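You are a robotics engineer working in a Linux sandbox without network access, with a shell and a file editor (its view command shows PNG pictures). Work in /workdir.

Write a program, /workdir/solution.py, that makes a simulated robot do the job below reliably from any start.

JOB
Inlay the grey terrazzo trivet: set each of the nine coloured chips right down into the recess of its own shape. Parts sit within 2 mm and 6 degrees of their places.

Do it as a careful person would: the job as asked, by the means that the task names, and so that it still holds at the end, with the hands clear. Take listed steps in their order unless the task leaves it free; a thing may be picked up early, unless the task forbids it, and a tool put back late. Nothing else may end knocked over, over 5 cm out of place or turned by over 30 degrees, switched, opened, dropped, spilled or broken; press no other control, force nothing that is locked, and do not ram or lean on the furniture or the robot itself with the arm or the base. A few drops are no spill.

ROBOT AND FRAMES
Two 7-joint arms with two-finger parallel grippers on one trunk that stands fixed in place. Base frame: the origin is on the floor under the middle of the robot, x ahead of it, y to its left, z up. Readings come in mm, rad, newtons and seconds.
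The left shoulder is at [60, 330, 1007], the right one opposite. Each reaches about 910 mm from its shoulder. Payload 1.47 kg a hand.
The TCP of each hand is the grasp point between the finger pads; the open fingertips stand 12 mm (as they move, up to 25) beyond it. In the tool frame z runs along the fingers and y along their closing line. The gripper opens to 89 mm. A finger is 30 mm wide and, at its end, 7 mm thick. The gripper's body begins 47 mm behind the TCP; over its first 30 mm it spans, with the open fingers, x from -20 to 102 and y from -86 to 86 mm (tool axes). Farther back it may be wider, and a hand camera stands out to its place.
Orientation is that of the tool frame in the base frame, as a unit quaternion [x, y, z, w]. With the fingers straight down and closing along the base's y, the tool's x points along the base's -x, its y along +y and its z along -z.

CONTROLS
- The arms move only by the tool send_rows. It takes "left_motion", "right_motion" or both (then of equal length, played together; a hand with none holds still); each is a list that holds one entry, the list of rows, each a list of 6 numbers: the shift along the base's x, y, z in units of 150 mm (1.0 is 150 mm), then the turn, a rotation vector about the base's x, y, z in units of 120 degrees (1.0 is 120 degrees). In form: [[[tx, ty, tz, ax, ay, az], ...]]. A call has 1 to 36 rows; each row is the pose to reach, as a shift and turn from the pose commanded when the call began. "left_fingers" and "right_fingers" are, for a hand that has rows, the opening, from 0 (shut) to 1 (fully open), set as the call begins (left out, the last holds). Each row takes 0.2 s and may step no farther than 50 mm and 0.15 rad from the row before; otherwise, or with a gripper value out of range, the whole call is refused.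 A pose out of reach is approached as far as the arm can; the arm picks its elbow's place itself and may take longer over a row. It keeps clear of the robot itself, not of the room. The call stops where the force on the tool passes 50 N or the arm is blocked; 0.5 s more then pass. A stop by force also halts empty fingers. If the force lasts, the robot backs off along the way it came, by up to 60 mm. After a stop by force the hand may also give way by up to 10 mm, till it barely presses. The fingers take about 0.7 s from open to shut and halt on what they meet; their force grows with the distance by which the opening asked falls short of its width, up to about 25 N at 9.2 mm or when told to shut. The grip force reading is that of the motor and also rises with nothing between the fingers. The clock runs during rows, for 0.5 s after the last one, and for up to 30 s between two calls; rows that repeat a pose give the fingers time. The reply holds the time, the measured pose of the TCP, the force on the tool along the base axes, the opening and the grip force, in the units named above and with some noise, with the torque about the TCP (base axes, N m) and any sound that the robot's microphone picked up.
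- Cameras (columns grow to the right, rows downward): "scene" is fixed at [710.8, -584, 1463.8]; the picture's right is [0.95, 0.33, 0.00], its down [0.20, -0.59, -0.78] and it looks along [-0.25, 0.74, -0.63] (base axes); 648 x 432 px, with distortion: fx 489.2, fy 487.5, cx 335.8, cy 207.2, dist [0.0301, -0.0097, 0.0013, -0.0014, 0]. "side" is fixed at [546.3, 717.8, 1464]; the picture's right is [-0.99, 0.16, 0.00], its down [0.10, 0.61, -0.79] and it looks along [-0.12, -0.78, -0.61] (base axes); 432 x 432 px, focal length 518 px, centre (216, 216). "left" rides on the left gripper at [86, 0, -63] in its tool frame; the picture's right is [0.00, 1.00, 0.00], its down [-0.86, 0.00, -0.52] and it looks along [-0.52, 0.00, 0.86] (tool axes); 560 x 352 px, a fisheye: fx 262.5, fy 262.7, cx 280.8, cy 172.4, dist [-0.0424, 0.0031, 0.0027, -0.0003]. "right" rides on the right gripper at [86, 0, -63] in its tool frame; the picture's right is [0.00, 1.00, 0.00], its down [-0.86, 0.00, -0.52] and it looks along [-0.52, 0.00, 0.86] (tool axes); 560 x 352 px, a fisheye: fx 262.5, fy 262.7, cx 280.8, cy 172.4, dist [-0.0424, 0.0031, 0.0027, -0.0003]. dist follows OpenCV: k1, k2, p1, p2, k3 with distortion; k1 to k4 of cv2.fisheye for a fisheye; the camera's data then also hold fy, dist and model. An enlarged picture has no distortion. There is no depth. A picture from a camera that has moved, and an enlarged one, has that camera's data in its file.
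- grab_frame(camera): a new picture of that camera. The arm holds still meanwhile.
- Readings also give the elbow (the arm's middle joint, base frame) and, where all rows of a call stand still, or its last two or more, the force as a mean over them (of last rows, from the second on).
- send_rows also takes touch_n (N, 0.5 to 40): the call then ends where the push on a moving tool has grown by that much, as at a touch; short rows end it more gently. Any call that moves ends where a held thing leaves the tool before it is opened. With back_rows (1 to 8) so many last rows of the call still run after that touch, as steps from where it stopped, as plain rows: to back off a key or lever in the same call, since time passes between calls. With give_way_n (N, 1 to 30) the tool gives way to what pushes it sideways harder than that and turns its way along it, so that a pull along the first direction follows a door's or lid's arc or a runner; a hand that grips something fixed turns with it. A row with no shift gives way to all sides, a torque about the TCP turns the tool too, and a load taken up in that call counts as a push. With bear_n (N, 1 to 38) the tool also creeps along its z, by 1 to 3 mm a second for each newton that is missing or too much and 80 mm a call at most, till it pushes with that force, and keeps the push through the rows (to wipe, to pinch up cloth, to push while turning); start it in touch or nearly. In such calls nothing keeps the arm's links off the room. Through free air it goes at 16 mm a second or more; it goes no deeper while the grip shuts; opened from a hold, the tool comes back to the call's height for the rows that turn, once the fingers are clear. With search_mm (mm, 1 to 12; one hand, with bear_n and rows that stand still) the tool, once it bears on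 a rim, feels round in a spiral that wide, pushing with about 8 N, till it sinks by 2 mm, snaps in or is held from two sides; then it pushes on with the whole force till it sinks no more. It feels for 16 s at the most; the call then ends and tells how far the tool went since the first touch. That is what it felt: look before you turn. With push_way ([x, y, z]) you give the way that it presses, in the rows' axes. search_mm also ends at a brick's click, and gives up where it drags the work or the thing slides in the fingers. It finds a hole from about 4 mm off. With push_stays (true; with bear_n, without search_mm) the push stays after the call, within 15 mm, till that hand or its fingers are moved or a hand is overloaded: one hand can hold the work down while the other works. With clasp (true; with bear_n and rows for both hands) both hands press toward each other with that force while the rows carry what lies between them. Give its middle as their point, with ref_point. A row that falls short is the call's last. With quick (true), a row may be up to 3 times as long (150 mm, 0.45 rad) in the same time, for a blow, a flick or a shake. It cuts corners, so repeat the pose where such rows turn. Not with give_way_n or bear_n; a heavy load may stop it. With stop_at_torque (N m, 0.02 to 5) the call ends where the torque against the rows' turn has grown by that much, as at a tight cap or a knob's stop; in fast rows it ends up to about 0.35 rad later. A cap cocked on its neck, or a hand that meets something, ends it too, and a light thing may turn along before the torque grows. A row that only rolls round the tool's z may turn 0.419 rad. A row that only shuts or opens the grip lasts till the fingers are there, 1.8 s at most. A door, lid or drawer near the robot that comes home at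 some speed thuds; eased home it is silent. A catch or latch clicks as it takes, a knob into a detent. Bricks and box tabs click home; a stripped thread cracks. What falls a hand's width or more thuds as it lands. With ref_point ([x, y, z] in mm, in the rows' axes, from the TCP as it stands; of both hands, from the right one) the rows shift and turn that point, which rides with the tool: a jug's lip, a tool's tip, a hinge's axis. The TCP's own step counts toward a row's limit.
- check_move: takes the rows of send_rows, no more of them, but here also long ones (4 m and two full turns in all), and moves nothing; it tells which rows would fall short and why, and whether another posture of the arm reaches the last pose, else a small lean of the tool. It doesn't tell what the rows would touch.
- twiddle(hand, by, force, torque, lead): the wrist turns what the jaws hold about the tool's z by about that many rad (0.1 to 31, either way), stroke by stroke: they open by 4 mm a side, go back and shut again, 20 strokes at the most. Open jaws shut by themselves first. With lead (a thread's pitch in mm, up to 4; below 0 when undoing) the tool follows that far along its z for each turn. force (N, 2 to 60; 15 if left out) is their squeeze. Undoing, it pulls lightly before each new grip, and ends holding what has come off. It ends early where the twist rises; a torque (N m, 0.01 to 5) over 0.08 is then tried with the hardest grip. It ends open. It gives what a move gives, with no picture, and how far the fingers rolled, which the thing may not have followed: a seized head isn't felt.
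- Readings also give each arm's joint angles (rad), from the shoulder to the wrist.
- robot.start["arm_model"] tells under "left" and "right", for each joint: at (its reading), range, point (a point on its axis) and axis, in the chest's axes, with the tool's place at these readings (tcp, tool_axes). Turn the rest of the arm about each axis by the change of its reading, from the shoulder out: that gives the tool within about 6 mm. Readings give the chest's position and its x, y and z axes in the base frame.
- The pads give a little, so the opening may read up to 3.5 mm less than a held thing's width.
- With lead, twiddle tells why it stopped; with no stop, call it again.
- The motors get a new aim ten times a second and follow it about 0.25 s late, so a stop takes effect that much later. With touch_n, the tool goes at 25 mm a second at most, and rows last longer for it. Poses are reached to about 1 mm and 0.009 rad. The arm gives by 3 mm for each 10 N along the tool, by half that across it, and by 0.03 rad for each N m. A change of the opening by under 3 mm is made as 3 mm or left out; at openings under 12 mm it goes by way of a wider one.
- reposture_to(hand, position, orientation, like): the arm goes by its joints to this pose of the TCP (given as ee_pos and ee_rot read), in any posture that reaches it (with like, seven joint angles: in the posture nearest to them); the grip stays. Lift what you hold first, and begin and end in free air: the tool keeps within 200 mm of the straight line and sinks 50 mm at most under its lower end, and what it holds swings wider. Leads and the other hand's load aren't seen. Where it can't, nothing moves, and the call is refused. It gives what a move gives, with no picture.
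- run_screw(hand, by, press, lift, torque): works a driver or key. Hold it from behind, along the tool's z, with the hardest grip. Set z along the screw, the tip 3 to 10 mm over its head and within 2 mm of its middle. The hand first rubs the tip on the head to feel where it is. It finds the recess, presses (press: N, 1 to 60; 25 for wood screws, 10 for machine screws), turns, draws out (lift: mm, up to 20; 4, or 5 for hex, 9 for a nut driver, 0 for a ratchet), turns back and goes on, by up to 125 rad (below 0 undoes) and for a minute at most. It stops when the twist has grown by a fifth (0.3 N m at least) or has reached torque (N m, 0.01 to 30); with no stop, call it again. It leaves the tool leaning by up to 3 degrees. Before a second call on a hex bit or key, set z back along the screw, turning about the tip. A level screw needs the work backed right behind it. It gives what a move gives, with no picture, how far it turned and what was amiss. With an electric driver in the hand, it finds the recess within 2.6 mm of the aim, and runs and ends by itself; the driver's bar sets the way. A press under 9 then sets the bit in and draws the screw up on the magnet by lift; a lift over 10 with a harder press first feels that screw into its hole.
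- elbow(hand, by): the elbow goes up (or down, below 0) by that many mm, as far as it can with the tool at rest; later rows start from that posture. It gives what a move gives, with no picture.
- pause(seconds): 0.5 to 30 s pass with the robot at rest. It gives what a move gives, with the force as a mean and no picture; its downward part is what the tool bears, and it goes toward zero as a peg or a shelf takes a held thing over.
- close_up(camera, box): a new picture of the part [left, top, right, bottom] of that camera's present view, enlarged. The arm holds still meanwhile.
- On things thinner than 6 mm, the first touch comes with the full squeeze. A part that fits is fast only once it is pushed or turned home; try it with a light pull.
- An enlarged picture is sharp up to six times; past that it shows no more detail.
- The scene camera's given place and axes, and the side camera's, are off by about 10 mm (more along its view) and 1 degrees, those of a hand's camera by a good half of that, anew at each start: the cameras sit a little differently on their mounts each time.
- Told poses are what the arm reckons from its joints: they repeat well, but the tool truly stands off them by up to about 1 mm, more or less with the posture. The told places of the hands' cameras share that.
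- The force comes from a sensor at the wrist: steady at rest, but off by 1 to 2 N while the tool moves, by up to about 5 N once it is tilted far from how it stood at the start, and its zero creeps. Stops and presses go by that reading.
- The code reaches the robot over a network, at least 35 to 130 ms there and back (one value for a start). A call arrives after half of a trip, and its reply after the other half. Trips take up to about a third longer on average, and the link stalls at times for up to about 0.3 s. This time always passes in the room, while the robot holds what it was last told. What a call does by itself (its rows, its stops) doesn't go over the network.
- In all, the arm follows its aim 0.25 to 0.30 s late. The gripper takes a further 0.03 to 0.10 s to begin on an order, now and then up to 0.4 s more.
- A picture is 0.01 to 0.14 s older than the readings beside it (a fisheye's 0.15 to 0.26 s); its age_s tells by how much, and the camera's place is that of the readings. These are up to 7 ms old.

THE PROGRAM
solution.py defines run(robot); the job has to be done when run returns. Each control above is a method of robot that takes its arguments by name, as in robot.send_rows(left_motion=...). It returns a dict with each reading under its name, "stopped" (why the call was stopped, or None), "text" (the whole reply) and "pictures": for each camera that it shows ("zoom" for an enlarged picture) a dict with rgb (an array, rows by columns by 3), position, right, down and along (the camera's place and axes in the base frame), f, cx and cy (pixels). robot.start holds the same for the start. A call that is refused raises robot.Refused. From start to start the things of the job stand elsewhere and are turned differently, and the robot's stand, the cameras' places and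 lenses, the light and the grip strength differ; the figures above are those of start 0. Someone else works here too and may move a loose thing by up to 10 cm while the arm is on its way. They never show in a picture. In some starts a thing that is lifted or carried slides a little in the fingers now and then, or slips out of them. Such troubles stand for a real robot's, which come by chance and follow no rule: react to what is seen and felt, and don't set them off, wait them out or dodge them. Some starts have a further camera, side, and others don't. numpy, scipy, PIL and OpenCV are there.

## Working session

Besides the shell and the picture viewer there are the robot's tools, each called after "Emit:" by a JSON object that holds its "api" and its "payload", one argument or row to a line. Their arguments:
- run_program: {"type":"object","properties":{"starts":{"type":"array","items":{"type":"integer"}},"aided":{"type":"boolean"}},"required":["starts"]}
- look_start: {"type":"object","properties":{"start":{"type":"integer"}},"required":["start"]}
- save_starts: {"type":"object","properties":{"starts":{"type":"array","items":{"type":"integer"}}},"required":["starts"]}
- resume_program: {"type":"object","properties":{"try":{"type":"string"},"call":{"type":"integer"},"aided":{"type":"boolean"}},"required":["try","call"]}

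Start 0 reads:
clock: 0.0
left_ee_pos: [383.4, 259.1, 1088.5]
left_ee_rot: [0.0, 1.0, 0.0, 0.0]
left_force: [0.0, 0.0, 0.0]
left_wrist_torque: [0.0, 0.0, 0.0]
left_grip_width: 88.8
left_gripper_force: 0.0
left_joint angles: [0.888, -0.581, -0.482, 2.149, -0.258, 1.522, -2.651]
left_elbow: [1.9, 439.9, 1277.0]
right_ee_pos: [380.8, -89.6, 1134.3]
right_ee_rot: [0.0, 1.0, 0.0, 0.0]
right_force: [0.0, 0.0, 0.0]
right_wrist_torque: [0.0, 0.0, 0.0]
right_grip_width: 88.8
right_gripper_force: 0.1
right_joint angles: [0.752, -0.237, -0.093, 1.808, -0.021, 1.569, -2.478]
right_elbow: [49.9, -346.0, 1304.1]
chest position: [0.1, -0.0, 1006.9]
chest axes: [[1.0, -0.0002, 0.0], [0.0002, 1.0, 0.0], [0.0, 0.0, 1.0]]
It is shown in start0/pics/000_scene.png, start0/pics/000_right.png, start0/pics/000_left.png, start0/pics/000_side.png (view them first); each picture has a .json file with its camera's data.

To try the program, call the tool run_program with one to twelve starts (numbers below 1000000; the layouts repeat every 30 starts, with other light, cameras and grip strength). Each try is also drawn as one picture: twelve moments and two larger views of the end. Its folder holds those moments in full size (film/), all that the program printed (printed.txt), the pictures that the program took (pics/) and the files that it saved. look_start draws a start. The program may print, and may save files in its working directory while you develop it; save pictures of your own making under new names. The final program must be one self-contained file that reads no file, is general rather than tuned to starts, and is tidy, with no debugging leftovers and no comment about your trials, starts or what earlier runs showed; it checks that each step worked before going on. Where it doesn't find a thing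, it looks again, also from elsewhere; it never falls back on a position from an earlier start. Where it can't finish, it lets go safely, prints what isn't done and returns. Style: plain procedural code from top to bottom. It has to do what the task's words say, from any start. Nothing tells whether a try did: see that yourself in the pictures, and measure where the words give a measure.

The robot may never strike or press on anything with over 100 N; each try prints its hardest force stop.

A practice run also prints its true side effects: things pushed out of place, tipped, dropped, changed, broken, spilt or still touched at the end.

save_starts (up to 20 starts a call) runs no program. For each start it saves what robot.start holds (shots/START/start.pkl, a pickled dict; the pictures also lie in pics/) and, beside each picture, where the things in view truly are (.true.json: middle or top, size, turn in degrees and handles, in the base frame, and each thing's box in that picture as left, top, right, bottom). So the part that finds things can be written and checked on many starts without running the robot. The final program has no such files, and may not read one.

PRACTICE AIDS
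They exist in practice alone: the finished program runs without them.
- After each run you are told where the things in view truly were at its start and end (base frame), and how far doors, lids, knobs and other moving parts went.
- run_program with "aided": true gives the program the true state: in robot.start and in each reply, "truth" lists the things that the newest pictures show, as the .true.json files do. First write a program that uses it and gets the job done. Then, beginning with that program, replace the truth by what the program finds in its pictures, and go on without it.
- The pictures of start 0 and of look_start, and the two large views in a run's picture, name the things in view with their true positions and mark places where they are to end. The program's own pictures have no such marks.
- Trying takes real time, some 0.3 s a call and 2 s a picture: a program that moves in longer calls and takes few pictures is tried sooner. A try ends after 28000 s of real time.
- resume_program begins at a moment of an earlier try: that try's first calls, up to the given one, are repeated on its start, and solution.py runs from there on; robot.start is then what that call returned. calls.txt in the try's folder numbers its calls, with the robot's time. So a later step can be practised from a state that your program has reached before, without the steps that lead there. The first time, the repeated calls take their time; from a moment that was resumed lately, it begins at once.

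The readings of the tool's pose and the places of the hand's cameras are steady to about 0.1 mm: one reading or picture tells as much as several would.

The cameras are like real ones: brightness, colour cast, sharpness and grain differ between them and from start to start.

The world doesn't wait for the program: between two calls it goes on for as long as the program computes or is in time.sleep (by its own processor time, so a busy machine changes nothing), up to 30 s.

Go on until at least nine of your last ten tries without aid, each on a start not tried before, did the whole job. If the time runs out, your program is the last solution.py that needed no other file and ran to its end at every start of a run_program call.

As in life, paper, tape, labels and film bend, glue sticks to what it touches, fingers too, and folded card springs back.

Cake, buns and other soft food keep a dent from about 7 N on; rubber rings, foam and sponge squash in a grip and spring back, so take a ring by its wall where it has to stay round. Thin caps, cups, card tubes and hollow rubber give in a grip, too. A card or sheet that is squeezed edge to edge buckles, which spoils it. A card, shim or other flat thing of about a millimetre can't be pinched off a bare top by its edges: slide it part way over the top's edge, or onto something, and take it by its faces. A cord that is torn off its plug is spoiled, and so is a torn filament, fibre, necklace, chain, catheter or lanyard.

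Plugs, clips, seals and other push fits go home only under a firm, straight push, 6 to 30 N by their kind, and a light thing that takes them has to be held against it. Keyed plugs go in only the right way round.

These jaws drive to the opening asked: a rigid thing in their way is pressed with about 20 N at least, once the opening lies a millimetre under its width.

```bash
cd /workdir; ls -laR . | head -50; cat start0/pics/*.json; nproc; free -g
```

```text
.:
total 16
drwxr-xr-x  4 agent agent 4096 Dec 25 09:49 .
drwxr-xr-x 22 root  root  4096 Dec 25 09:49 ..
drwxr-xr-x  2 agent agent 4096 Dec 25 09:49 pics
drwxr-xr-x  3 agent agent 4096 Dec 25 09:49 start0

./pics:
total 8
drwxr-xr-x 2 agent agent 4096 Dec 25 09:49 .
drwxr-xr-x 4 agent agent 4096 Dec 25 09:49 ..

./start0:
total 12
drwxr-xr-x 3 agent agent 4096 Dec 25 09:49 .
drwxr-xr-x 4 agent agent 4096 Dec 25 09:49 ..
drwxr-xr-x 2 agent agent 4096 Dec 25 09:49 pics

./start0/pics:
total 1240
drwxr-xr-x 2 agent agent   4096 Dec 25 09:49 .
drwxr-xr-x 3 agent agent   4096 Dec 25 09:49 ..
-rw-r--r-- 1 agent agent    270 Jan  1  1970 000_left.json
-rw-r--r-- 1 agent agent 283183 Jan  1  1970 000_left.png
-rw-r--r-- 1 agent agent    270 Jan  1  1970 000_right.json
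-rw-r--r-- 1 agent agent 259147 Jan  1  1970 000_right.png
-rw-r--r-- 1 agent agent    275 Jan  1  1970 000_scene.json
-rw-r--r-- 1 agent agent 415304 Jan  1  1970 000_scene.png
-rw-r--r-- 1 agent agent    196 Jan  1  1970 000_side.json
-rw-r--r-- 1 agent agent 278294 Jan  1  1970 000_side.png
{"position": [297.4, 259.3, 1152.1], "right": [-0.0009, 1.0, 0.0005], "down": [0.8567, 0.0006, 0.5157], "along": [0.5157, 0.0009, -0.8567], "f": 262.5, "cx": 280.8, "cy": 172.4, "fy": 262.7, "dist": [-0.0424, 0.0031, 0.0027, -0.0003], "model": "fisheye", "age_s": 0.231}{"position": [294.2, -89.0, 1199.0], "right": [-0.0008, 1.0, 0.0006], "down": [0.8564, 0.0004, 0.5163], "along": [0.5163, 0.0009, -0.8564], "f": 262.5, "cx": 280.8, "cy": 172.4, "fy": 262.7, "dist": [-0.0424, 0.0031, 0.0027, -0.0003], "model": "fisheye", "age_s": 0.174}{"position": [710.8, -584.0, 1463.8], "right": [0.9456, 0.3254, 0.0], "down": [0.2039, -0.5927, -0.7792], "along": [-0.2535, 0.7368, -0.6268], "f": 489.2, "cx": 335.8, "cy": 207.2, "fy": 487.5, "dist": [0.0301, -0.0097, 0.0013, -0.0014, 0], "model": "radial", "age_s": 0.085}{"position": [546.3, 717.8, 1464.0], "right": [-0.9876, 0.1573, 0.0], "down": [0.0966, 0.6065, -0.7892], "along": [-0.1241, -0.7793, -0.6142], "f": 518.5, "cx": 216.0, "cy": 216.0, "age_s": 0.091}2
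               total        used        free      shared  buff/cache   available
Mem:               3           0           3           0           0           3
Swap:              0           0           0
```

View /workdir/start0/pics/000_scene.png

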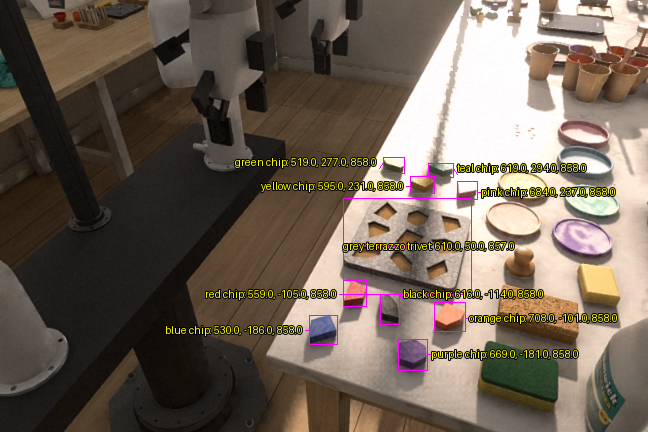

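View /workdir/start0/pics/000_right.png

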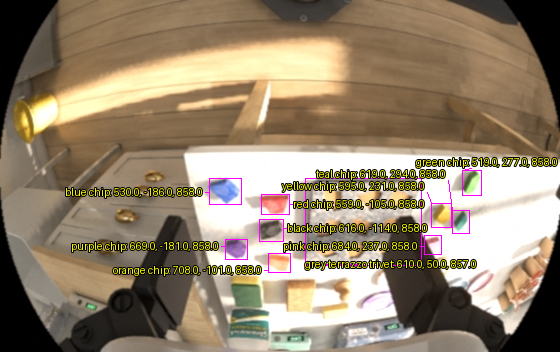

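View /workdir/start0/pics/000_left.png

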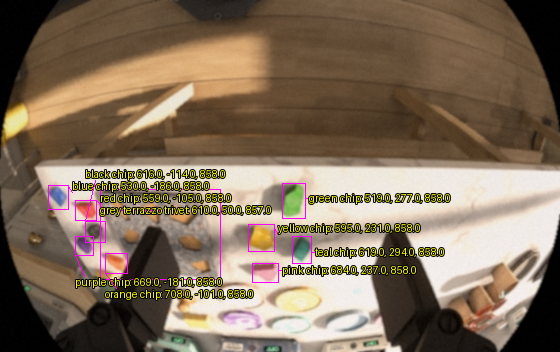

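View /workdir/start0/pics/000_side.png

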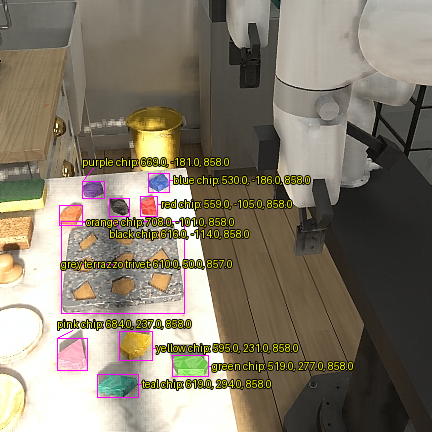

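Emit:
{"api": "save_starts", "payload": {
  "starts": [0,1,2,3,4,5,6,7,8,9,10,11,12,13,14,15,16,17,18,19]
}}

```text
shots/0: start.pkl, pics/000_scene.true.json, pics/000_right.true.json, pics/000_left.true.json, pics/000_side.true.json
shots/1: start.pkl, pics/000_scene.true.json, pics/000_right.true.json, pics/000_left.true.json, pics/000_side.true.json
shots/2: start.pkl, pics/000_scene.true.json, pics/000_right.true.json, pics/000_left.true.json, pics/000_side.true.json
shots/3: start.pkl, pics/000_scene.true.json, pics/000_right.true.json, pics/000_left.true.json, pics/000_side.true.json
shots/4: start.pkl, pics/000_scene.true.json, pics/000_right.true.json, pics/000_left.true.json, pics/000_side.true.json
shots/5: start.pkl, pics/000_scene.true.json, pics/000_right.true.json, pics/000_left.true.json, pics/000_side.true.json
shots/6: start.pkl, pics/000_scene.true.json, pics/000_right.true.json, pics/000_left.true.json, pics/000_side.true.json
shots/7: start.pkl, pics/000_scene.true.json, pics/000_right.true.json, pics/000_left.true.json, pics/000_side.true.json
shots/8: start.pkl, pics/000_scene.true.json, pics/000_right.true.json, pics/000_left.true.json, pics/000_side.true.json
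shots/9: start.pkl, pics/000_scene.true.json, pics/000_right.true.json, pics/000_left.true.json, pics/000_side.true.json
shots/10: start.pkl, pics/000_scene.true.json, pics/000_right.true.json, pics/000_left.true.json, pics/000_side.true.json
shots/11: start.pkl, pics/000_scene.true.json, pics/000_right.true.json, pics/000_left.true.json, pics/000_side.true.json
shots/12: start.pkl, pics/000_scene.true.json, pics/000_right.true.json, pics/000_left.true.json, pics/000_side.true.json
shots/13: start.pkl, pics/000_scene.true.json, pics/000_right.true.json, pics/000_left.true.json, pics/000_side.true.json
shots/14: start.pkl, pics/000_scene.true.json, pics/000_right.true.json, pics/000_left.true.json, pics/000_side.true.json
shots/15: start.pkl, pics/000_scene.true.json, pics/000_right.true.json, pics/000_left.true.json, pics/000_side.true.json
shots/16: start.pkl, pics/000_scene.true.json, pics/000_right.true.json, pics/000_left.true.json, pics/000_side.true.json
shots/17: start.pkl, pics/000_scene.true.json, pics/000_right.true.json, pics/000_left.true.json, pics/000_side.true.json
shots/18: start.pkl, pics/000_scene.true.json, pics/000_right.true.json, pics/000_left.true.json, pics/000_side.true.json
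shots/19: start.pkl, pics/000_scene.true.json, pics/000_right.true.json, pics/000_left.true.json, pics/000_side.true.json
```

```bash
cd /workdir; ls -R shots/0; cat shots/0/pics/000_scene.true.json; python3 -c "
import pickle
s=pickle.load(open('shots/0/start.pkl','rb'))
for k,v in s.items():
    if k=='pictures':
        for c,p in v.items(): print(c,{a:(b if a!='rgb' else b.shape) for a,b in p.items()})
    else: print(k,repr(v))
"; python3 -V; pip list 2>/dev/null
```

```text
shots/0:
pics
start.pkl

shots/0/pics:
000_left.json
000_left.png
000_left.true.json
000_right.json
000_right.png
000_right.true.json
000_scene.json
000_scene.png
000_scene.true.json
000_side.json
000_side.png
000_side.true.json
{"time_s": 0.0, "things": [{"name": "grey terrazzo trivet", "centre": [610.0, 50.0, 857.0], "size": [192.0, 192.0, 14.0], "yaw": -90.0, "tilt": 0, "foot_top_z": [850.0, 864.0], "box": [343, 198, 471, 294]}, {"name": "red chip", "centre": [559.0, -105.0, 858.0], "size": [46.0, 28.0, 16.0], "yaw": -86.0, "tilt": 0, "foot_top_z": [850.0, 866.0], "box": [343, 280, 366, 306]}, {"name": "yellow chip", "centre": [595.0, 231.0, 858.0], "size": [41.0, 34.0, 16.0], "yaw": 61.0, "tilt": 0, "foot_top_z": [850.0, 866.0], "box": [410, 176, 434, 193]}, {"name": "teal chip", "centre": [619.0, 294.0, 858.0], "size": [48.0, 22.0, 16.0], "yaw": -20.0, "tilt": 0, "foot_top_z": [850.0, 866.0], "box": [428, 163, 453, 177]}, {"name": "purple chip", "centre": [669.0, -181.0, 858.0], "size": [40.0, 38.0, 16.0], "yaw": 106.0, "tilt": 0, "foot_top_z": [850.0, 866.0], "box": [398, 339, 427, 370]}, {"name": "orange chip", "centre": [708.0, -101.0, 858.0], "size": [40.0, 32.0, 16.0], "yaw": -103.0, "tilt": 0, "foot_top_z": [850.0, 866.0], "box": [434, 302, 465, 331]}, {"name": "green chip", "centre":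 [519.0, 277.0, 858.0], "size": [50.0, 24.0, 16.0], "yaw": 171.0, "tilt": 0, "foot_top_z": [850.0, 866.0], "box": [383, 157, 404, 173]}, {"name": "blue chip", "centre": [530.0, -186.0, 858.0], "size": [42.0, 30.0, 16.0], "yaw": -140.0, "tilt": 0, "foot_top_z": [850.0, 866.0], "box": [309, 315, 337, 344]}, {"name": "pink chip", "centre": [684.0, 237.0, 858.0], "size": [44.0, 36.0, 16.0], "yaw": 102.0, "tilt": 0, "foot_top_z": [850.0, 866.0], "box": [457, 181, 477, 199]}, {"name": "black chip", "centre": [616.0, -114.0, 858.0], "size": [46.0, 26.0, 16.0], "yaw": 109.0, "tilt": 0, "foot_top_z": [850.0, 866.0], "box": [380, 294, 399, 324]}]}stopped None
text 'clock: 0.0\nleft_ee_pos: [383.4, 259.1, 1088.5]\nleft_ee_rot: [0.0, 1.0, 0.0, 0.0]\nleft_force: [0.0, 0.0, 0.0]\nleft_wrist_torque: [0.0, 0.0, 0.0]\nleft_grip_width: 88.8\nleft_gripper_force: 0.0\nleft_joint angles: [0.888, -0.581, -0.482, 2.149, -0.258, 1.522, -2.651]\nleft_elbow: [1.9, 439.9, 1277.0]\nright_ee_pos: [380.8, -89.6, 1134.3]\nright_ee_rot: [0.0, 1.0, 0.0, 0.0]\nright_force: [0.0, 0.0, 0.0]\nright_wrist_torque: [0.0, 0.0, 0.0]\nright_grip_width: 88.8\nright_gripper_force: 0.1\nright_joint angles: [0.752, -0.237, -0.093, 1.808, -0.021, 1.569, -2.478]\nright_elbow: [49.9, -346.0, 1304.1]\nchest position: [0.1, -0.0, 1006.9]\nchest axes: [[1.0, -0.0002, 0.0], [0.0002, 1.0, 0.0], [0.0, 0.0, 1.0]]'
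clock 0.0
left_ee_pos [383.4, 259.1, 1088.5]
left_ee_rot [0.0, 1.0, 0.0, 0.0]
left_force [0.0, 0.0, 0.0]
left_wrist_torque [0.0, 0.0, 0.0]
left_grip_width 88.8
left_gripper_force 0.0
left_joint angles [0.888, -0.581, -0.482, 2.149, -0.258, 1.522, -2.651]
left_elbow [1.9, 439.9, 1277.0]
right_ee_pos [380.8, -89.6, 1134.3]
right_ee_rot [0.0, 1.0, 0.0, 0.0]
right_force [0.0, 0.0, 0.0]
right_wrist_torque [0.0, 0.0, 0.0]
right_grip_width 88.8
right_gripper_force 0.1
right_joint angles [0.752, -0.237, -0.093, 1.808, -0.021, 1.569, -2.478]
right_elbow [49.9, -346.0, 1304.1]
chest position [0.1, -0.0, 1006.9]
chest axes [[1.0, -0.0002, 0.0], [0.0002, 1.0, 0.0], [0.0, 0.0, 1.0]]
scene {'position': array([ 710.8, -584. , 1463.8]), 'right': array([0.9456, 0.3254, 0.    ]), 'down': array([ 0.2039, -0.5927, -0.7792]), 'along': array([-0.2535,  0.7368, -0.6268]), 'f': 489.2, 'cx': 335.8, 'cy': 207.2, 'fy': 487.5, 'dist': array([ 0.0301, -0.0097,  0.0013, -0.0014,  0.    ]), 'model': 'radial', 'age_s': 0.085, 'rgb': (432, 648, 3)}
right {'position': array([ 294.2,  -89. , 1199. ]), 'right': array([-8.e-04,  1.e+00,  6.e-04]), 'down': array([8.564e-01, 4.000e-04, 5.163e-01]), 'along': array([ 0.5163,  0.0009, -0.8564]), 'f': 262.5, 'cx': 280.8, 'cy': 172.4, 'fy': 262.7, 'dist': array([-0.0424,  0.0031,  0.0027, -0.0003]), 'model': 'fisheye', 'age_s': 0.174, 'rgb': (352, 560, 3)}
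left {'position': array([ 297.4,  259.3, 1152.1]), 'right': array([-9.e-04,  1.e+00,  5.e-04]), 'down': array([8.567e-01, 6.000e-04, 5.157e-01]), 'along': array([ 0.5157,  0.0009, -0.8567]), 'f': 262.5, 'cx': 280.8, 'cy': 172.4, 'fy': 262.7, 'dist': array([-0.0424,  0.0031,  0.0027, -0.0003]), 'model': 'fisheye', 'age_s': 0.231, 'rgb': (352, 560, 3)}
side {'position': array([ 546.3,  717.8, 1464. ]), 'right': array([-0.9876,  0.1573,  0.    ]), 'down': array([ 0.0966,  0.6065, -0.7892]), 'along': array([-0.1241, -0.7793, -0.6142]), 'f': 518.5, 'cx': 216.0, 'cy': 216.0, 'age_s': 0.091, 'rgb': (432, 432, 3)}
arm_model {'left': {'at': [0.88907, -0.58085, -0.48258, 2.1485, -0.25744, 1.5221, -2.65133], 'range': [[-3.05433, 3.05433], [-2.02458, 2.05949], [-3.05433, 3.05433], [-0.05236, 3.15905], [-3.05433, 3.05433], [-1.65806, 3.10669], [-3.05433, 3.05433]], 'point': [[60.0, 330.0, 0.0], [60.0, 330.0, 0.0], [-41.3, 454.8, 245.0], [2.1, 440.0, 270.5], [316.6, 294.9, 328.4], [316.6, 294.9, 328.4], [383.6, 259.2, 231.3]], 'axis': [[0.0, 0.0, -1.0], [0.7765, 0.6301, 0.0], [0.3457, -0.4261, -0.836], [0.4434, 0.8594, -0.2546], [-0.8816, 0.4695, 0.0494], [0.4701, 0.8826, -0.0003], [0.0008, -0.0001, 1.0]], 'slides': [False, False, False, False, False, False, False], 'tcp': [383.5, 259.2, 81.5], 'tool_axes': [[-1.0, -0.0008, 0.0008], [-0.0008, 1.0, 0.0001], [-0.0008, 0.0001, -1.0]]}, 'right': {'at': [0.75311, -0.23771, -0.09215, 1.80886, -0.02182, 1.56975, -2.47907], 'range': [[-3.05433, 3.05433], [-2.02458, 2.05949], [-3.05433, 3.05433], [-0.05236, 3.15905], [-3.05433, 3.05433], [-1.65806, 3.10669], [-3.05433, 3.05433]], 'point': [[60.0, -330.0, 0.0], [60.0, -330.0, 0.0], [9.6, -377.2, 284.8], [50.0, -346.0, 297.1], [321.0, -136.3, 374.1], [321.0, -136.3, 374.1], [380.8, -89.5, 277.1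]], 'axis': [[0.0, 0.0, 1.0], [-0.6839, 0.7296, 0.0], [-0.1719, -0.1611, 0.9719], [-0.6157, 0.7877, 0.0217], [0.7879, 0.6159, -0.0013], [-0.6159, 0.7879, 0.0], [-0.0002, -0.0002, -1.0]], 'slides': [False, False, False, False, False, False, False], 'tcp': [380.8, -89.6, 127.3], 'tool_axes': [[-1.0, -0.0009, 0.0002], [-0.0009, 1.0, -0.0002], [-0.0002, -0.0002, -1.0]]}}
Python 3.13.15
```

```bash
cd /workdir; python3 -c "
import pickle,json,glob,os
for i in range(20):
    s=pickle.load(open(f'shots/{i}/start.pkl','rb'))
    T={}
    for f in glob.glob(f'shots/{i}/pics/*.true.json'):
        for t in json.load(open(f))['things']: T[t['name']]=t
    print(i,list(s['pictures']),s['left_ee_pos'],s['right_ee_pos'],s['left_ee_rot'],s['chest position'], s['pictures']['scene']['position'], s['pictures']['left']['f'], s['pictures']['left']['rgb'].shape)
    for n,t in sorted(T.items()): print('    ',n,t['centre'],t['size'],t['yaw'],t['foot_top_z'])
"; python3 -c "
import cv2,numpy,scipy,PIL; print(cv2.__version__,numpy.__version__,scipy.__version__,PIL.__version__)"; python3 -c "import matplotlib" ; python3 -c "import torch"; python3 -c "import sklearn"
```

```text
0 ['scene', 'right', 'left', 'side'] [383.4, 259.1, 1088.5] [380.8, -89.6, 1134.3] [0.0, 1.0, 0.0, 0.0] [0.1, -0.0, 1006.9] [ 710.8 -584.  1463.8] 262.5 (352, 560, 3)
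     black chip [616.0, -114.0, 858.0] [46.0, 26.0, 16.0] 109.0 [850.0, 866.0]
     blue chip [530.0, -186.0, 858.0] [42.0, 30.0, 16.0] -140.0 [850.0, 866.0]
     green chip [519.0, 277.0, 858.0] [50.0, 24.0, 16.0] 171.0 [850.0, 866.0]
     grey terrazzo trivet [610.0, 50.0, 857.0] [192.0, 192.0, 14.0] -90.0 [850.0, 864.0]
     orange chip [708.0, -101.0, 858.0] [40.0, 32.0, 16.0] -103.0 [850.0, 866.0]
     pink chip [684.0, 237.0, 858.0] [44.0, 36.0, 16.0] 102.0 [850.0, 866.0]
     purple chip [669.0, -181.0, 858.0] [40.0, 38.0, 16.0] 106.0 [850.0, 866.0]
     red chip [559.0, -105.0, 858.0] [46.0, 28.0, 16.0] -86.0 [850.0, 866.0]
     teal chip [619.0, 294.0, 858.0] [48.0, 22.0, 16.0] -20.0 [850.0, 866.0]
     yellow chip [595.0, 231.0, 858.0] [41.0, 34.0, 16.0] 61.0 [850.0, 866.0]
1 ['scene', 'right', 'left', 'side'] [385.9, 255.9, 1103.4] [398.2, -544.2, 1145.7] [0.0, 1.0, 0.0, 0.001] [0.1, 0.1, 1007.1] [1120.6   42.  1773.2] 262.5 (352, 560, 3)
     black chip [693.0, -110.0, 858.0] [46.0, 26.0, 16.0] 5.0 [850.0, 866.0]
     blue chip [573.0, -161.0, 858.0] [42.0, 30.0, 16.0] 180.0 [850.0, 866.0]
     green chip [621.0, 227.0, 858.0] [50.0, 24.0, 16.0] 37.0 [850.0, 866.0]
     grey terrazzo trivet [662.0, 54.0, 857.0] [192.0, 192.0, 14.0] -88.0 [850.0, 864.0]
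     orange chip [749.0, -195.0, 858.0] [40.0, 32.0, 16.0] 4.0 [850.0, 866.0]
     pink chip [686.0, 333.0, 858.0] [44.0, 36.0, 16.0] 50.0 [850.0, 866.0]
     purple chip [648.0, -185.0, 858.0] [40.0, 38.0, 16.0] -146.0 [850.0, 866.0]
     red chip [597.0, -96.0, 858.0] [46.0, 28.0, 16.0] 1.0 [850.0, 866.0]
     teal chip [611.0, 325.0, 858.0] [48.0, 22.0, 16.0] 66.0 [850.0, 866.0]
     yellow chip [720.0, 268.0, 858.0] [41.0, 34.0, 16.0] -169.0 [850.0, 866.0]
2 ['scene', 'right', 'left', 'side'] [351.0, 605.4, 1090.8] [367.8, -132.5, 1167.8] [0.0, 1.0, 0.0, 0.0] [-0.1, 0.0, 1007.1] [1095.8  719.3 1518.8] 262.5 (352, 560, 3)
     black chip [643.0, -217.0, 858.0] [46.0, 26.0, 16.0] -78.0 [850.0, 866.0]
     blue chip [535.0, -309.0, 858.0] [42.0, 30.0, 16.0] -161.0 [850.0, 866.0]
     green chip [544.0, 140.0, 858.0] [50.0, 24.0, 16.0] -100.0 [850.0, 866.0]
     grey terrazzo trivet [614.0, -53.0, 857.0] [192.0, 192.0, 14.0] -91.0 [850.0, 864.0]
     orange chip [717.0, -270.0, 858.0] [40.0, 32.0, 16.0] 60.0 [850.0, 866.0]
     pink chip [669.0, 211.0, 858.0] [44.0, 36.0, 16.0] 178.0 [850.0, 866.0]
     purple chip [629.0, -327.0, 858.0] [40.0, 38.0, 16.0] 51.0 [850.0, 866.0]
     red chip [533.0, -199.0, 858.0] [46.0, 28.0, 16.0] -23.0 [850.0, 866.0]
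     teal chip [592.0, 198.0, 858.0] [48.0, 22.0, 16.0] 90.0 [850.0, 866.0]
     yellow chip [634.0, 117.0, 858.0] [41.0, 34.0, 16.0] 140.0 [850.0, 866.0]
3 ['scene', 'right', 'left', 'side'] [356.9, 162.1, 1189.8] [364.5, -142.7, 1164.3] [0.0, 1.0, 0.0, 0.001] [0.2, -0.0, 1007.0] [ 984.7  468.9 1447.1] 262.5 (352, 560, 3)
     black chip [633.0, -168.0, 858.0] [46.0, 26.0, 16.0] 91.0 [850.0, 866.0]
     blue chip [515.0, -215.0, 858.0] [42.0, 30.0, 16.0] 134.0 [850.0, 866.0]
     green chip [545.0, 165.0, 858.0] [50.0, 24.0, 16.0] -150.0 [850.0, 866.0]
     grey terrazzo trivet [613.0, 16.0, 857.0] [192.0, 192.0, 14.0] -93.0 [850.0, 864.0]
     orange chip [704.0, -161.0, 858.0] [40.0, 32.0, 16.0] -93.0 [850.0, 866.0]
     pink chip [577.0, 259.0, 858.0] [44.0, 36.0, 16.0] 129.0 [850.0, 866.0]
     purple chip [600.0, -269.0, 858.0] [40.0, 38.0, 16.0] -72.0 [850.0, 866.0]
     red chip [528.0, -129.0, 858.0] [46.0, 28.0, 16.0] -118.0 [850.0, 866.0]
     teal chip [517.0, 262.0, 858.0] [48.0, 22.0, 16.0] 95.0 [850.0, 866.0]
     yellow chip [620.0, 169.0, 858.0] [41.0, 34.0, 16.0] 138.0 [850.0, 866.0]
4 ['scene', 'right', 'left', 'side'] [357.0, 599.1, 1111.4] [353.1, -168.9, 1182.2] [0.0, 1.0, 0.0, 0.0] [0.1, -0.3, 1006.8] [ 798.9 -395.3 1770. ] 262.5 (352, 560, 3)
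     black chip [612.0, -219.0, 858.0] [46.0, 26.0, 16.0] -104.0 [850.0, 866.0]
     blue chip [529.0, -299.0, 858.0] [42.0, 30.0, 16.0] -66.0 [850.0, 866.0]
     green chip [498.0, 151.0, 858.0] [50.0, 24.0, 16.0] -1.0 [850.0, 866.0]
     grey terrazzo trivet [600.0, -64.0, 857.0] [192.0, 192.0, 14.0] -97.0 [850.0, 864.0]
     orange chip [716.0, -249.0, 858.0] [40.0, 32.0, 16.0] -52.0 [850.0, 866.0]
     pink chip [627.0, 143.0, 858.0] [44.0, 36.0, 16.0] 95.0 [850.0, 866.0]
     purple chip [617.0, -313.0, 858.0] [40.0, 38.0, 16.0] 51.0 [850.0, 866.0]
     red chip [519.0, -214.0, 858.0] [46.0, 28.0, 16.0] -155.0 [850.0, 866.0]
     teal chip [535.0, 235.0, 858.0] [48.0, 22.0, 16.0] -27.0 [850.0, 866.0]
     yellow chip [565.0, 99.0, 858.0] [41.0, 34.0, 16.0] -64.0 [850.0, 866.0]
5 ['scene', 'right', 'left', 'side'] [340.4, 193.6, 1134.7] [386.6, -560.9, 1128.7] [0.0, 1.0, 0.0, 0.0] [-0.0, 0.2, 1007.0] [ 866.2 -844.2 1517.6] 262.5 (352, 560, 3)
     black chip [687.0, -107.0, 858.0] [46.0, 26.0, 16.0] 89.0 [850.0, 866.0]
     blue chip [631.0, -203.0, 858.0] [42.0, 30.0, 16.0] -98.0 [850.0, 866.0]
     green chip [624.0, 187.0, 858.0] [50.0, 24.0, 16.0] -90.0 [850.0, 866.0]
     grey terrazzo trivet [640.0, 35.0, 857.0] [192.0, 192.0, 14.0] -88.0 [850.0, 864.0]
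     orange chip [774.0, -148.0, 858.0] [40.0, 32.0, 16.0] -78.0 [850.0, 866.0]
     pink chip [733.0, 284.0, 858.0] [44.0, 36.0, 16.0] -131.0 [850.0, 866.0]
     purple chip [688.0, -199.0, 858.0] [40.0, 38.0, 16.0] 89.0 [850.0, 866.0]
     red chip [594.0, -116.0, 858.0] [46.0, 28.0, 16.0] -7.0 [850.0, 866.0]
     teal chip [621.0, 302.0, 858.0] [48.0, 22.0, 16.0] -69.0 [850.0, 866.0]
     yellow chip [683.0, 200.0, 858.0] [41.0, 34.0, 16.0] -176.0 [850.0, 866.0]
6 ['scene', 'right', 'left', 'side'] [307.9, 241.9, 1175.7] [407.4, -529.3, 1089.6] [0.0, 1.0, -0.001, 0.0] [-0.1, 0.2, 1007.0] [1021.6  438.1 1687.3] 262.5 (352, 560, 3)
     black chip [668.0, -75.0, 858.0] [46.0, 26.0, 16.0] 8.0 [850.0, 866.0]
     blue chip [617.0, -161.0, 858.0] [42.0, 30.0, 16.0] 19.0 [850.0, 866.0]
     green chip [600.0, 286.0, 858.0] [50.0, 24.0, 16.0] 12.0 [850.0, 866.0]
     grey terrazzo trivet [645.0, 88.0, 857.0] [192.0, 192.0, 14.0] -95.0 [850.0, 864.0]
     orange chip [745.0, -66.0, 858.0] [40.0, 32.0, 16.0] -70.0 [850.0, 866.0]
     pink chip [702.0, 387.0, 858.0] [44.0, 36.0, 16.0] -43.0 [850.0, 866.0]
     purple chip [687.0, -146.0, 858.0] [40.0, 38.0, 16.0] -92.0 [850.0, 866.0]
     red chip [558.0, -77.0, 858.0] [46.0, 28.0, 16.0] 170.0 [850.0, 866.0]
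     teal chip [617.0, 387.0, 858.0] [48.0, 22.0, 16.0] 75.0 [850.0, 866.0]
     yellow chip [717.0, 231.0, 858.0] [41.0, 34.0, 16.0] -5.0 [850.0, 866.0]
7 ['scene', 'right', 'left', 'side'] [334.5, 204.1, 1119.2] [376.1, -106.2, 1107.5] [0.0, 1.0, 0.0, 0.0] [-0.0, 0.1, 1007.0] [1011.9  337.  1554.7] 262.5 (352, 560, 3)
     black chip [582.0, -70.0, 858.0] [46.0, 26.0, 16.0] 90.0 [850.0, 866.0]
     blue chip [525.0, -186.0, 858.0] [42.0, 30.0, 16.0] -49.0 [850.0, 866.0]
     green chip [528.0, 212.0, 858.0] [50.0, 24.0, 16.0] -146.0 [850.0, 866.0]
     grey terrazzo trivet [615.0, 65.0, 857.0] [192.0, 192.0, 14.0] -90.0 [850.0, 864.0]
     orange chip [698.0, -144.0, 858.0] [40.0, 32.0, 16.0] -23.0 [850.0, 866.0]
     pink chip [604.0, 288.0, 858.0] [44.0, 36.0, 16.0] -66.0 [850.0, 866.0]
     purple chip [591.0, -199.0, 858.0] [40.0, 38.0, 16.0] 11.0 [850.0, 866.0]
     red chip [513.0, -104.0, 858.0] [46.0, 28.0, 16.0] 101.0 [850.0, 866.0]
     teal chip [504.0, 298.0, 858.0] [48.0, 22.0, 16.0] -104.0 [850.0, 866.0]
     yellow chip [644.0, 219.0, 858.0] [41.0, 34.0, 16.0] -64.0 [850.0, 866.0]
8 ['scene', 'right', 'left', 'side'] [298.5, 252.3, 1175.6] [386.4, -63.0, 1173.5] [0.001, 1.0, 0.0, 0.0] [-0.2, -0.0, 1006.9] [ 964.4 -394.5 1479.5] 262.5 (352, 560, 3)
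     black chip [674.0, -49.0, 858.0] [46.0, 26.0, 16.0] 86.0 [850.0, 866.0]
     blue chip [591.0, -97.0, 858.0] [42.0, 30.0, 16.0] 127.0 [850.0, 866.0]
     green chip [557.0, 246.0, 858.0] [50.0, 24.0, 16.0] 9.0 [850.0, 866.0]
     grey terrazzo trivet [664.0, 104.0, 857.0] [192.0, 192.0, 14.0] -91.0 [850.0, 864.0]
     orange chip [757.0, -46.0, 858.0] [40.0, 32.0, 16.0] 136.0 [850.0, 866.0]
     pink chip [630.0, 276.0, 858.0] [44.0, 36.0, 16.0] 0.0 [850.0, 866.0]
     purple chip [722.0, -119.0, 858.0] [40.0, 38.0, 16.0] -92.0 [850.0, 866.0]
     red chip [595.0, -37.0, 858.0] [46.0, 28.0, 16.0] 3.0 [850.0, 866.0]
     teal chip [630.0, 387.0, 858.0] [48.0, 22.0, 16.0] -126.0 [850.0, 866.0]
     yellow chip [727.0, 280.0, 858.0] [41.0, 34.0, 16.0] -126.0 [850.0, 866.0]
9 ['scene', 'right', 'left', 'side'] [385.9, 256.3, 1095.7] [378.2, -573.2, 1097.9] [0.0, 1.0, 0.0, 0.0] [0.1, -0.1, 1007.0] [ 881.3 -665.4 1676.8] 262.5 (352, 560, 3)
     black chip [651.0, -122.0, 858.0] [46.0, 26.0, 16.0] 167.0 [850.0, 866.0]
     blue chip [520.0, -212.0, 858.0] [42.0, 30.0, 16.0] 158.0 [850.0, 866.0]
     green chip [519.0, 178.0, 858.0] [50.0, 24.0, 16.0] -1.0 [850.0, 866.0]
     grey terrazzo trivet [606.0, 13.0, 857.0] [192.0, 192.0, 14.0] -91.0 [850.0, 864.0]
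     orange chip [717.0, -169.0, 858.0] [40.0, 32.0, 16.0] -170.0 [850.0, 866.0]
     pink chip [703.0, 220.0, 858.0] [44.0, 36.0, 16.0] -179.0 [850.0, 866.0]
     purple chip [616.0, -233.0, 858.0] [40.0, 38.0, 16.0] -166.0 [850.0, 866.0]
     red chip [575.0, -144.0, 858.0] [46.0, 28.0, 16.0] 36.0 [850.0, 866.0]
     teal chip [643.0, 284.0, 858.0] [48.0, 22.0, 16.0] 7.0 [850.0, 866.0]
     yellow chip [613.0, 172.0, 858.0] [41.0, 34.0, 16.0] 177.0 [850.0, 866.0]
10 ['scene', 'right', 'left', 'side'] [328.6, 212.5, 1187.2] [386.2, -63.7, 1156.3] [0.0, 1.0, 0.001, -0.001] [-0.0, -0.2, 1006.9] [1104.6  196.2 1532.4] 262.5 (352, 560, 3)
     black chip [596.0, -97.0, 858.0] [46.0, 26.0, 16.0] -173.0 [850.0, 866.0]
     blue chip [548.0, -215.0, 858.0] [42.0, 30.0, 16.0] -156.0 [850.0, 866.0]
     green chip [506.0, 221.0, 858.0] [50.0, 24.0, 16.0] -79.0 [850.0, 866.0]
     grey terrazzo trivet [618.0, 66.0, 857.0] [192.0, 192.0, 14.0] -90.0 [850.0, 864.0]
     orange chip [719.0, -127.0, 858.0] [40.0, 32.0, 16.0] -82.0 [850.0, 866.0]
     pink chip [641.0, 295.0, 858.0] [44.0, 36.0, 16.0] 84.0 [850.0, 866.0]
     purple chip [680.0, -195.0, 858.0] [40.0, 38.0, 16.0] 175.0 [850.0, 866.0]
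     red chip [515.0, -91.0, 858.0] [46.0, 28.0, 16.0] 94.0 [850.0, 866.0]
     teal chip [647.0, 221.0, 858.0] [48.0, 22.0, 16.0] -81.0 [850.0, 866.0]
     yellow chip [587.0, 208.0, 858.0] [41.0, 34.0, 16.0] 30.0 [850.0, 866.0]
11 ['scene', 'right', 'left', 'side'] [351.8, 605.0, 1122.4] [344.8, -185.2, 1146.9] [0.0, 1.0, 0.0, 0.002] [-0.0, -0.0, 1006.9] [1153.3 -414.  1507.9] 262.5 (352, 560, 3)
     black chip [786.0, -85.0, 858.0] [46.0, 26.0, 16.0] 97.0 [850.0, 866.0]
     blue chip [581.0, -264.0, 858.0] [42.0, 30.0, 16.0] 26.0 [850.0, 866.0]
     green chip [564.0, 138.0, 858.0] [50.0, 24.0, 16.0] 132.0 [850.0, 866.0]
     grey terrazzo trivet [655.0, -54.0, 857.0] [192.0, 192.0, 14.0] -92.0 [850.0, 864.0]
     orange chip [753.0, -201.0, 858.0] [40.0, 32.0, 16.0] 1.0 [850.0, 866.0]
     pink chip [745.0, 175.0, 858.0] [44.0, 36.0, 16.0] 101.0 [850.0, 866.0]
     purple chip [660.0, -292.0, 858.0] [40.0, 38.0, 16.0] 91.0 [850.0, 866.0]
     red chip [604.0, -202.0, 858.0] [46.0, 28.0, 16.0] -29.0 [850.0, 866.0]
     teal chip [621.0, 223.0, 858.0] [48.0, 22.0, 16.0] -152.0 [850.0, 866.0]
     yellow chip [667.0, 113.0, 858.0] [41.0, 34.0, 16.0] -114.0 [850.0, 866.0]
12 ['scene', 'right', 'left', 'side'] [340.2, 195.0, 1195.3] [366.9, -136.1, 1187.3] [0.0, 1.0, 0.0, 0.0] [0.0, 0.1, 1007.0] [1099.1  -98.3 1641.4] 262.5 (352, 560, 3)
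     black chip [678.0, -142.0, 858.0] [46.0, 26.0, 16.0] -145.0 [850.0, 866.0]
     blue chip [618.0, -220.0, 858.0] [42.0, 30.0, 16.0] 174.0 [850.0, 866.0]
     green chip [573.0, 187.0, 858.0] [50.0, 24.0, 16.0] -77.0 [850.0, 866.0]
     grey terrazzo trivet [654.0, -5.0, 857.0] [192.0, 192.0, 14.0] -91.0 [850.0, 864.0]
     orange chip [751.0, -152.0, 858.0] [40.0, 32.0, 16.0] 19.0 [850.0, 866.0]
     pink chip [659.0, 179.0, 858.0] [44.0, 36.0, 16.0] -19.0 [850.0, 866.0]
     purple chip [712.0, -272.0, 858.0] [40.0, 38.0, 16.0] -24.0 [850.0, 866.0]
     red chip [611.0, -139.0, 858.0] [46.0, 28.0, 16.0] 11.0 [850.0, 866.0]
     teal chip [672.0, 282.0, 858.0] [48.0, 22.0, 16.0] 84.0 [850.0, 866.0]
     yellow chip [726.0, 157.0, 858.0] [41.0, 34.0, 16.0] -60.0 [850.0, 866.0]
13 ['scene', 'right', 'left', 'side'] [353.7, 168.0, 1159.8] [352.6, -603.7, 1146.9] [0.0, 1.0, 0.0, 0.0] [-0.3, -0.0, 1007.1] [ 881.9  407.8 1585.4] 262.5 (352, 560, 3)
     black chip [612.0, -198.0, 858.0] [46.0, 26.0, 16.0] 143.0 [850.0, 866.0]
     blue chip [603.0, -287.0, 858.0] [42.0, 30.0, 16.0] -38.0 [850.0, 866.0]
     green chip [513.0, 111.0, 858.0] [50.0, 24.0, 16.0] 170.0 [850.0, 866.0]
     grey terrazzo trivet [593.0, -40.0, 857.0] [192.0, 192.0, 14.0] -91.0 [850.0, 864.0]
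     orange chip [708.0, -188.0, 858.0] [40.0, 32.0, 16.0] -59.0 [850.0, 866.0]
     pink chip [686.0, 161.0, 858.0] [44.0, 36.0, 16.0] -170.0 [850.0, 866.0]
     purple chip [715.0, -309.0, 858.0] [40.0, 38.0, 16.0] 37.0 [850.0, 866.0]
     red chip [503.0, -215.0, 858.0] [46.0, 28.0, 16.0] -151.0 [850.0, 866.0]
     teal chip [603.0, 209.0, 858.0] [48.0, 22.0, 16.0] -78.0 [850.0, 866.0]
     yellow chip [606.0, 111.0, 858.0] [41.0, 34.0, 16.0] -168.0 [850.0, 866.0]
14 ['scene', 'right', 'left', 'side'] [399.3, 233.6, 1137.2] [361.9, -593.1, 1120.9] [0.0, 1.0, 0.0, 0.0] [-0.0, 0.0, 1007.1] [1001.9 -590.5 1704.4] 262.5 (352, 560, 3)
     black chip [643.0, -201.0, 858.0] [46.0, 26.0, 16.0] 172.0 [850.0, 866.0]
     blue chip [560.0, -271.0, 858.0] [42.0, 30.0, 16.0] 122.0 [850.0, 866.0]
     green chip [594.0, 129.0, 858.0] [50.0, 24.0, 16.0] -134.0 [850.0, 866.0]
     grey terrazzo trivet [649.0, -42.0, 857.0] [192.0, 192.0, 14.0] -92.0 [850.0, 864.0]
     orange chip [750.0, -236.0, 858.0] [40.0, 32.0, 16.0] -80.0 [850.0, 866.0]
     pink chip [668.0, 231.0, 858.0] [44.0, 36.0, 16.0] 9.0 [850.0, 866.0]
     purple chip [664.0, -303.0, 858.0] [40.0, 38.0, 16.0] 9.0 [850.0, 866.0]
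     red chip [556.0, -183.0, 858.0] [46.0, 28.0, 16.0] 98.0 [850.0, 866.0]
     teal chip [598.0, 199.0, 858.0] [48.0, 22.0, 16.0] 37.0 [850.0, 866.0]
     yellow chip [723.0, 146.0, 858.0] [41.0, 34.0, 16.0] -94.0 [850.0, 866.0]
15 ['scene', 'right', 'left', 'side'] [391.8, 246.4, 1099.7] [471.7, -641.5, 1151.2] [0.0, 1.0, 0.0, 0.001] [-0.1, 0.2, 1006.9] [1077.1  187.3 1752.1] 262.5 (352, 560, 3)
     black chip [673.0, -159.0, 858.0] [46.0, 26.0, 16.0] 74.0 [850.0, 866.0]
     blue chip [675.0, -241.0, 858.0] [42.0, 30.0, 16.0] 176.0 [850.0, 866.0]
     green chip [605.0, 193.0, 858.0] [50.0, 24.0, 16.0] 102.0 [850.0, 866.0]
     grey terrazzo trivet [642.0, 11.0, 857.0] [192.0, 192.0, 14.0] -87.0 [850.0, 864.0]
     orange chip [769.0, -172.0, 858.0] [40.0, 32.0, 16.0] -86.0 [850.0, 866.0]
     pink chip [701.0, 284.0, 858.0] [44.0, 36.0, 16.0] -87.0 [850.0, 866.0]
     purple chip [744.0, -236.0, 858.0] [40.0, 38.0, 16.0] 172.0 [850.0, 866.0]
     red chip [612.0, -134.0, 858.0] [46.0, 28.0, 16.0] 31.0 [850.0, 866.0]
     teal chip [638.0, 259.0, 858.0] [48.0, 22.0, 16.0] -18.0 [850.0, 866.0]
     yellow chip [706.0, 158.0, 858.0] [41.0, 34.0, 16.0] -159.0 [850.0, 866.0]
16 ['scene', 'right', 'left', 'side'] [354.5, 167.1, 1179.3] [465.0, -650.5, 1098.3] [0.0, 1.0, 0.0, 0.0] [-0.0, -0.1, 1007.1] [ 971.7  428.  1597.7] 262.5 (352, 560, 3)
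     black chip [667.0, -141.0, 858.0] [46.0, 26.0, 16.0] 93.0 [850.0, 866.0]
     blue chip [612.0, -224.0, 858.0] [42.0, 30.0, 16.0] -42.0 [850.0, 866.0]
     green chip [649.0, 187.0, 858.0] [50.0, 24.0, 16.0] 159.0 [850.0, 866.0]
     grey terrazzo trivet [645.0, 1.0, 857.0] [192.0, 192.0, 14.0] -94.0 [850.0, 864.0]
     orange chip [763.0, -149.0, 858.0] [40.0, 32.0, 16.0] 119.0 [850.0, 866.0]
     pink chip [723.0, 234.0, 858.0] [44.0, 36.0, 16.0] -10.0 [850.0, 866.0]
     purple chip [731.0, -247.0, 858.0] [40.0, 38.0, 16.0] -27.0 [850.0, 866.0]
     red chip [566.0, -145.0, 858.0] [46.0, 28.0, 16.0] -127.0 [850.0, 866.0]
     teal chip [653.0, 235.0, 858.0] [48.0, 22.0, 16.0] 0.0 [850.0, 866.0]
     yellow chip [731.0, 152.0, 858.0] [41.0, 34.0, 16.0] -114.0 [850.0, 866.0]
17 ['scene', 'right', 'left', 'side'] [349.0, 607.3, 1097.0] [346.8, -181.5, 1170.6] [0.001, 1.0, 0.0, 0.0] [-0.1, -0.1, 1007.2] [1066.5 -187.7 1796.4] 262.5 (352, 560, 3)
     black chip [730.0, -214.0, 858.0] [46.0, 26.0, 16.0] 81.0 [850.0, 866.0]
     blue chip [615.0, -261.0, 858.0] [42.0, 30.0, 16.0] 0.0 [850.0, 866.0]
     green chip [650.0, 124.0, 858.0] [50.0, 24.0, 16.0] 11.0 [850.0, 866.0]
     grey terrazzo trivet [690.0, -37.0, 857.0] [192.0, 192.0, 14.0] -87.0 [850.0, 864.0]
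     orange chip [804.0, -179.0, 858.0] [40.0, 32.0, 16.0] 142.0 [850.0, 866.0]
     pink chip [731.0, 212.0, 858.0] [44.0, 36.0, 16.0] -174.0 [850.0, 866.0]
     purple chip [729.0, -300.0, 858.0] [40.0, 38.0, 16.0] 2.0 [850.0, 866.0]
     red chip [616.0, -200.0, 858.0] [46.0, 28.0, 16.0] -121.0 [850.0, 866.0]
     teal chip [625.0, 218.0, 858.0] [48.0, 22.0, 16.0] -93.0 [850.0, 866.0]
     yellow chip [726.0, 110.0, 858.0] [41.0, 34.0, 16.0] 80.0 [850.0, 866.0]
18 ['scene', 'right', 'left', 'side'] [388.4, 252.7, 1138.5] [385.9, -68.2, 1151.2] [-0.002, 1.0, 0.0, 0.0] [0.1, -0.0, 1007.0] [ 928.7  387.3 1675.4] 262.5 (352, 560, 3)
     black chip [643.0, -54.0, 858.0] [46.0, 26.0, 16.0] -19.0 [850.0, 866.0]
     blue chip [573.0, -117.0, 858.0] [42.0, 30.0, 16.0] -17.0 [850.0, 866.0]
     green chip [532.0, 266.0, 858.0] [50.0, 24.0, 16.0] -163.0 [850.0, 866.0]
     grey terrazzo trivet [610.0, 100.0, 857.0] [192.0, 192.0, 14.0] -90.0 [850.0, 864.0]
     orange chip [714.0, -55.0, 858.0] [40.0, 32.0, 16.0] 135.0 [850.0, 866.0]
     pink chip [611.0, 313.0, 858.0] [44.0, 36.0, 16.0] -134.0 [850.0, 866.0]
     purple chip [704.0, -140.0, 858.0] [40.0, 38.0, 16.0] 56.0 [850.0, 866.0]
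     red chip [521.0, -55.0, 858.0] [46.0, 28.0, 16.0] -62.0 [850.0, 866.0]
     teal chip [519.0, 368.0, 858.0] [48.0, 22.0, 16.0] 19.0 [850.0, 866.0]
     yellow chip [684.0, 264.0, 858.0] [41.0, 34.0, 16.0] 22.0 [850.0, 866.0]
19 ['scene', 'right', 'left', 'side'] [346.5, 181.7, 1160.4] [357.7, -159.5, 1101.6] [0.0, 1.0, -0.002, -0.002] [-0.0, -0.2, 1006.9] [ 677.5  674.5 1915.4] 262.5 (352, 560, 3)
     black chip [775.0, -189.0, 858.0] [46.0, 26.0, 16.0] 77.0 [850.0, 866.0]
     blue chip [633.0, -302.0, 858.0] [42.0, 30.0, 16.0] -12.0 [850.0, 866.0]
     green chip [577.0, 135.0, 858.0] [50.0, 24.0, 16.0] 65.0 [850.0, 866.0]
     grey terrazzo trivet [641.0, -57.0, 857.0] [192.0, 192.0, 14.0] -93.0 [850.0, 864.0]
     orange chip [725.0, -213.0, 858.0] [40.0, 32.0, 16.0] -86.0 [850.0, 866.0]
     pink chip [649.0, 211.0, 858.0] [44.0, 36.0, 16.0] 28.0 [850.0, 866.0]
     purple chip [706.0, -290.0, 858.0] [40.0, 38.0, 16.0] 10.0 [850.0, 866.0]
     red chip [571.0, -204.0, 858.0] [46.0, 28.0, 16.0] -138.0 [850.0, 866.0]
     teal chip [572.0, 210.0, 858.0] [48.0, 22.0, 16.0] -171.0 [850.0, 866.0]
     yellow chip [648.0, 145.0, 858.0] [41.0, 34.0, 16.0] -100.0 [850.0, 866.0]
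4.12.0 2.3.5 1.16.1 12.3.0Traceback (most recent call last):
  File "<string>", line 1, in <module>
    import matplotlib
ModuleNotFoundError: No module named 'matplotlib'
Traceback (most recent call last):
  File "<string>", line 1, in <module>
    import torch
ModuleNotFoundError: No module named 'torch'
Traceback (most recent call last):
  File "<string>", line 1, in <module>
    import sklearn
ModuleNotFoundError: No module named 'sklearn'
```

```bash
cd /workdir; mkdir -p v; python3 -c "
import pickle,numpy as np,cv2
for k,(a,b) in enumerate([(0,9),(9,18)]):
    ims=[]
    for i in range(a,b):
        s=pickle.load(open(f'shots/{i}/start.pkl','rb'))
        im=s['pictures']['scene']['rgb'].copy()
        im=cv2.resize(im,(648,432))
        cv2.putText(im,str(i),(5,25),0,1,(255,255,0),2)
        ims.append(im)
    m=np.vstack([np.hstack(ims[j*3:j*3+3]) for j in range(3)])
    cv2.imwrite(f'v/m{k}.png',m[...,::-1])
"
```

```text
(no output)
```

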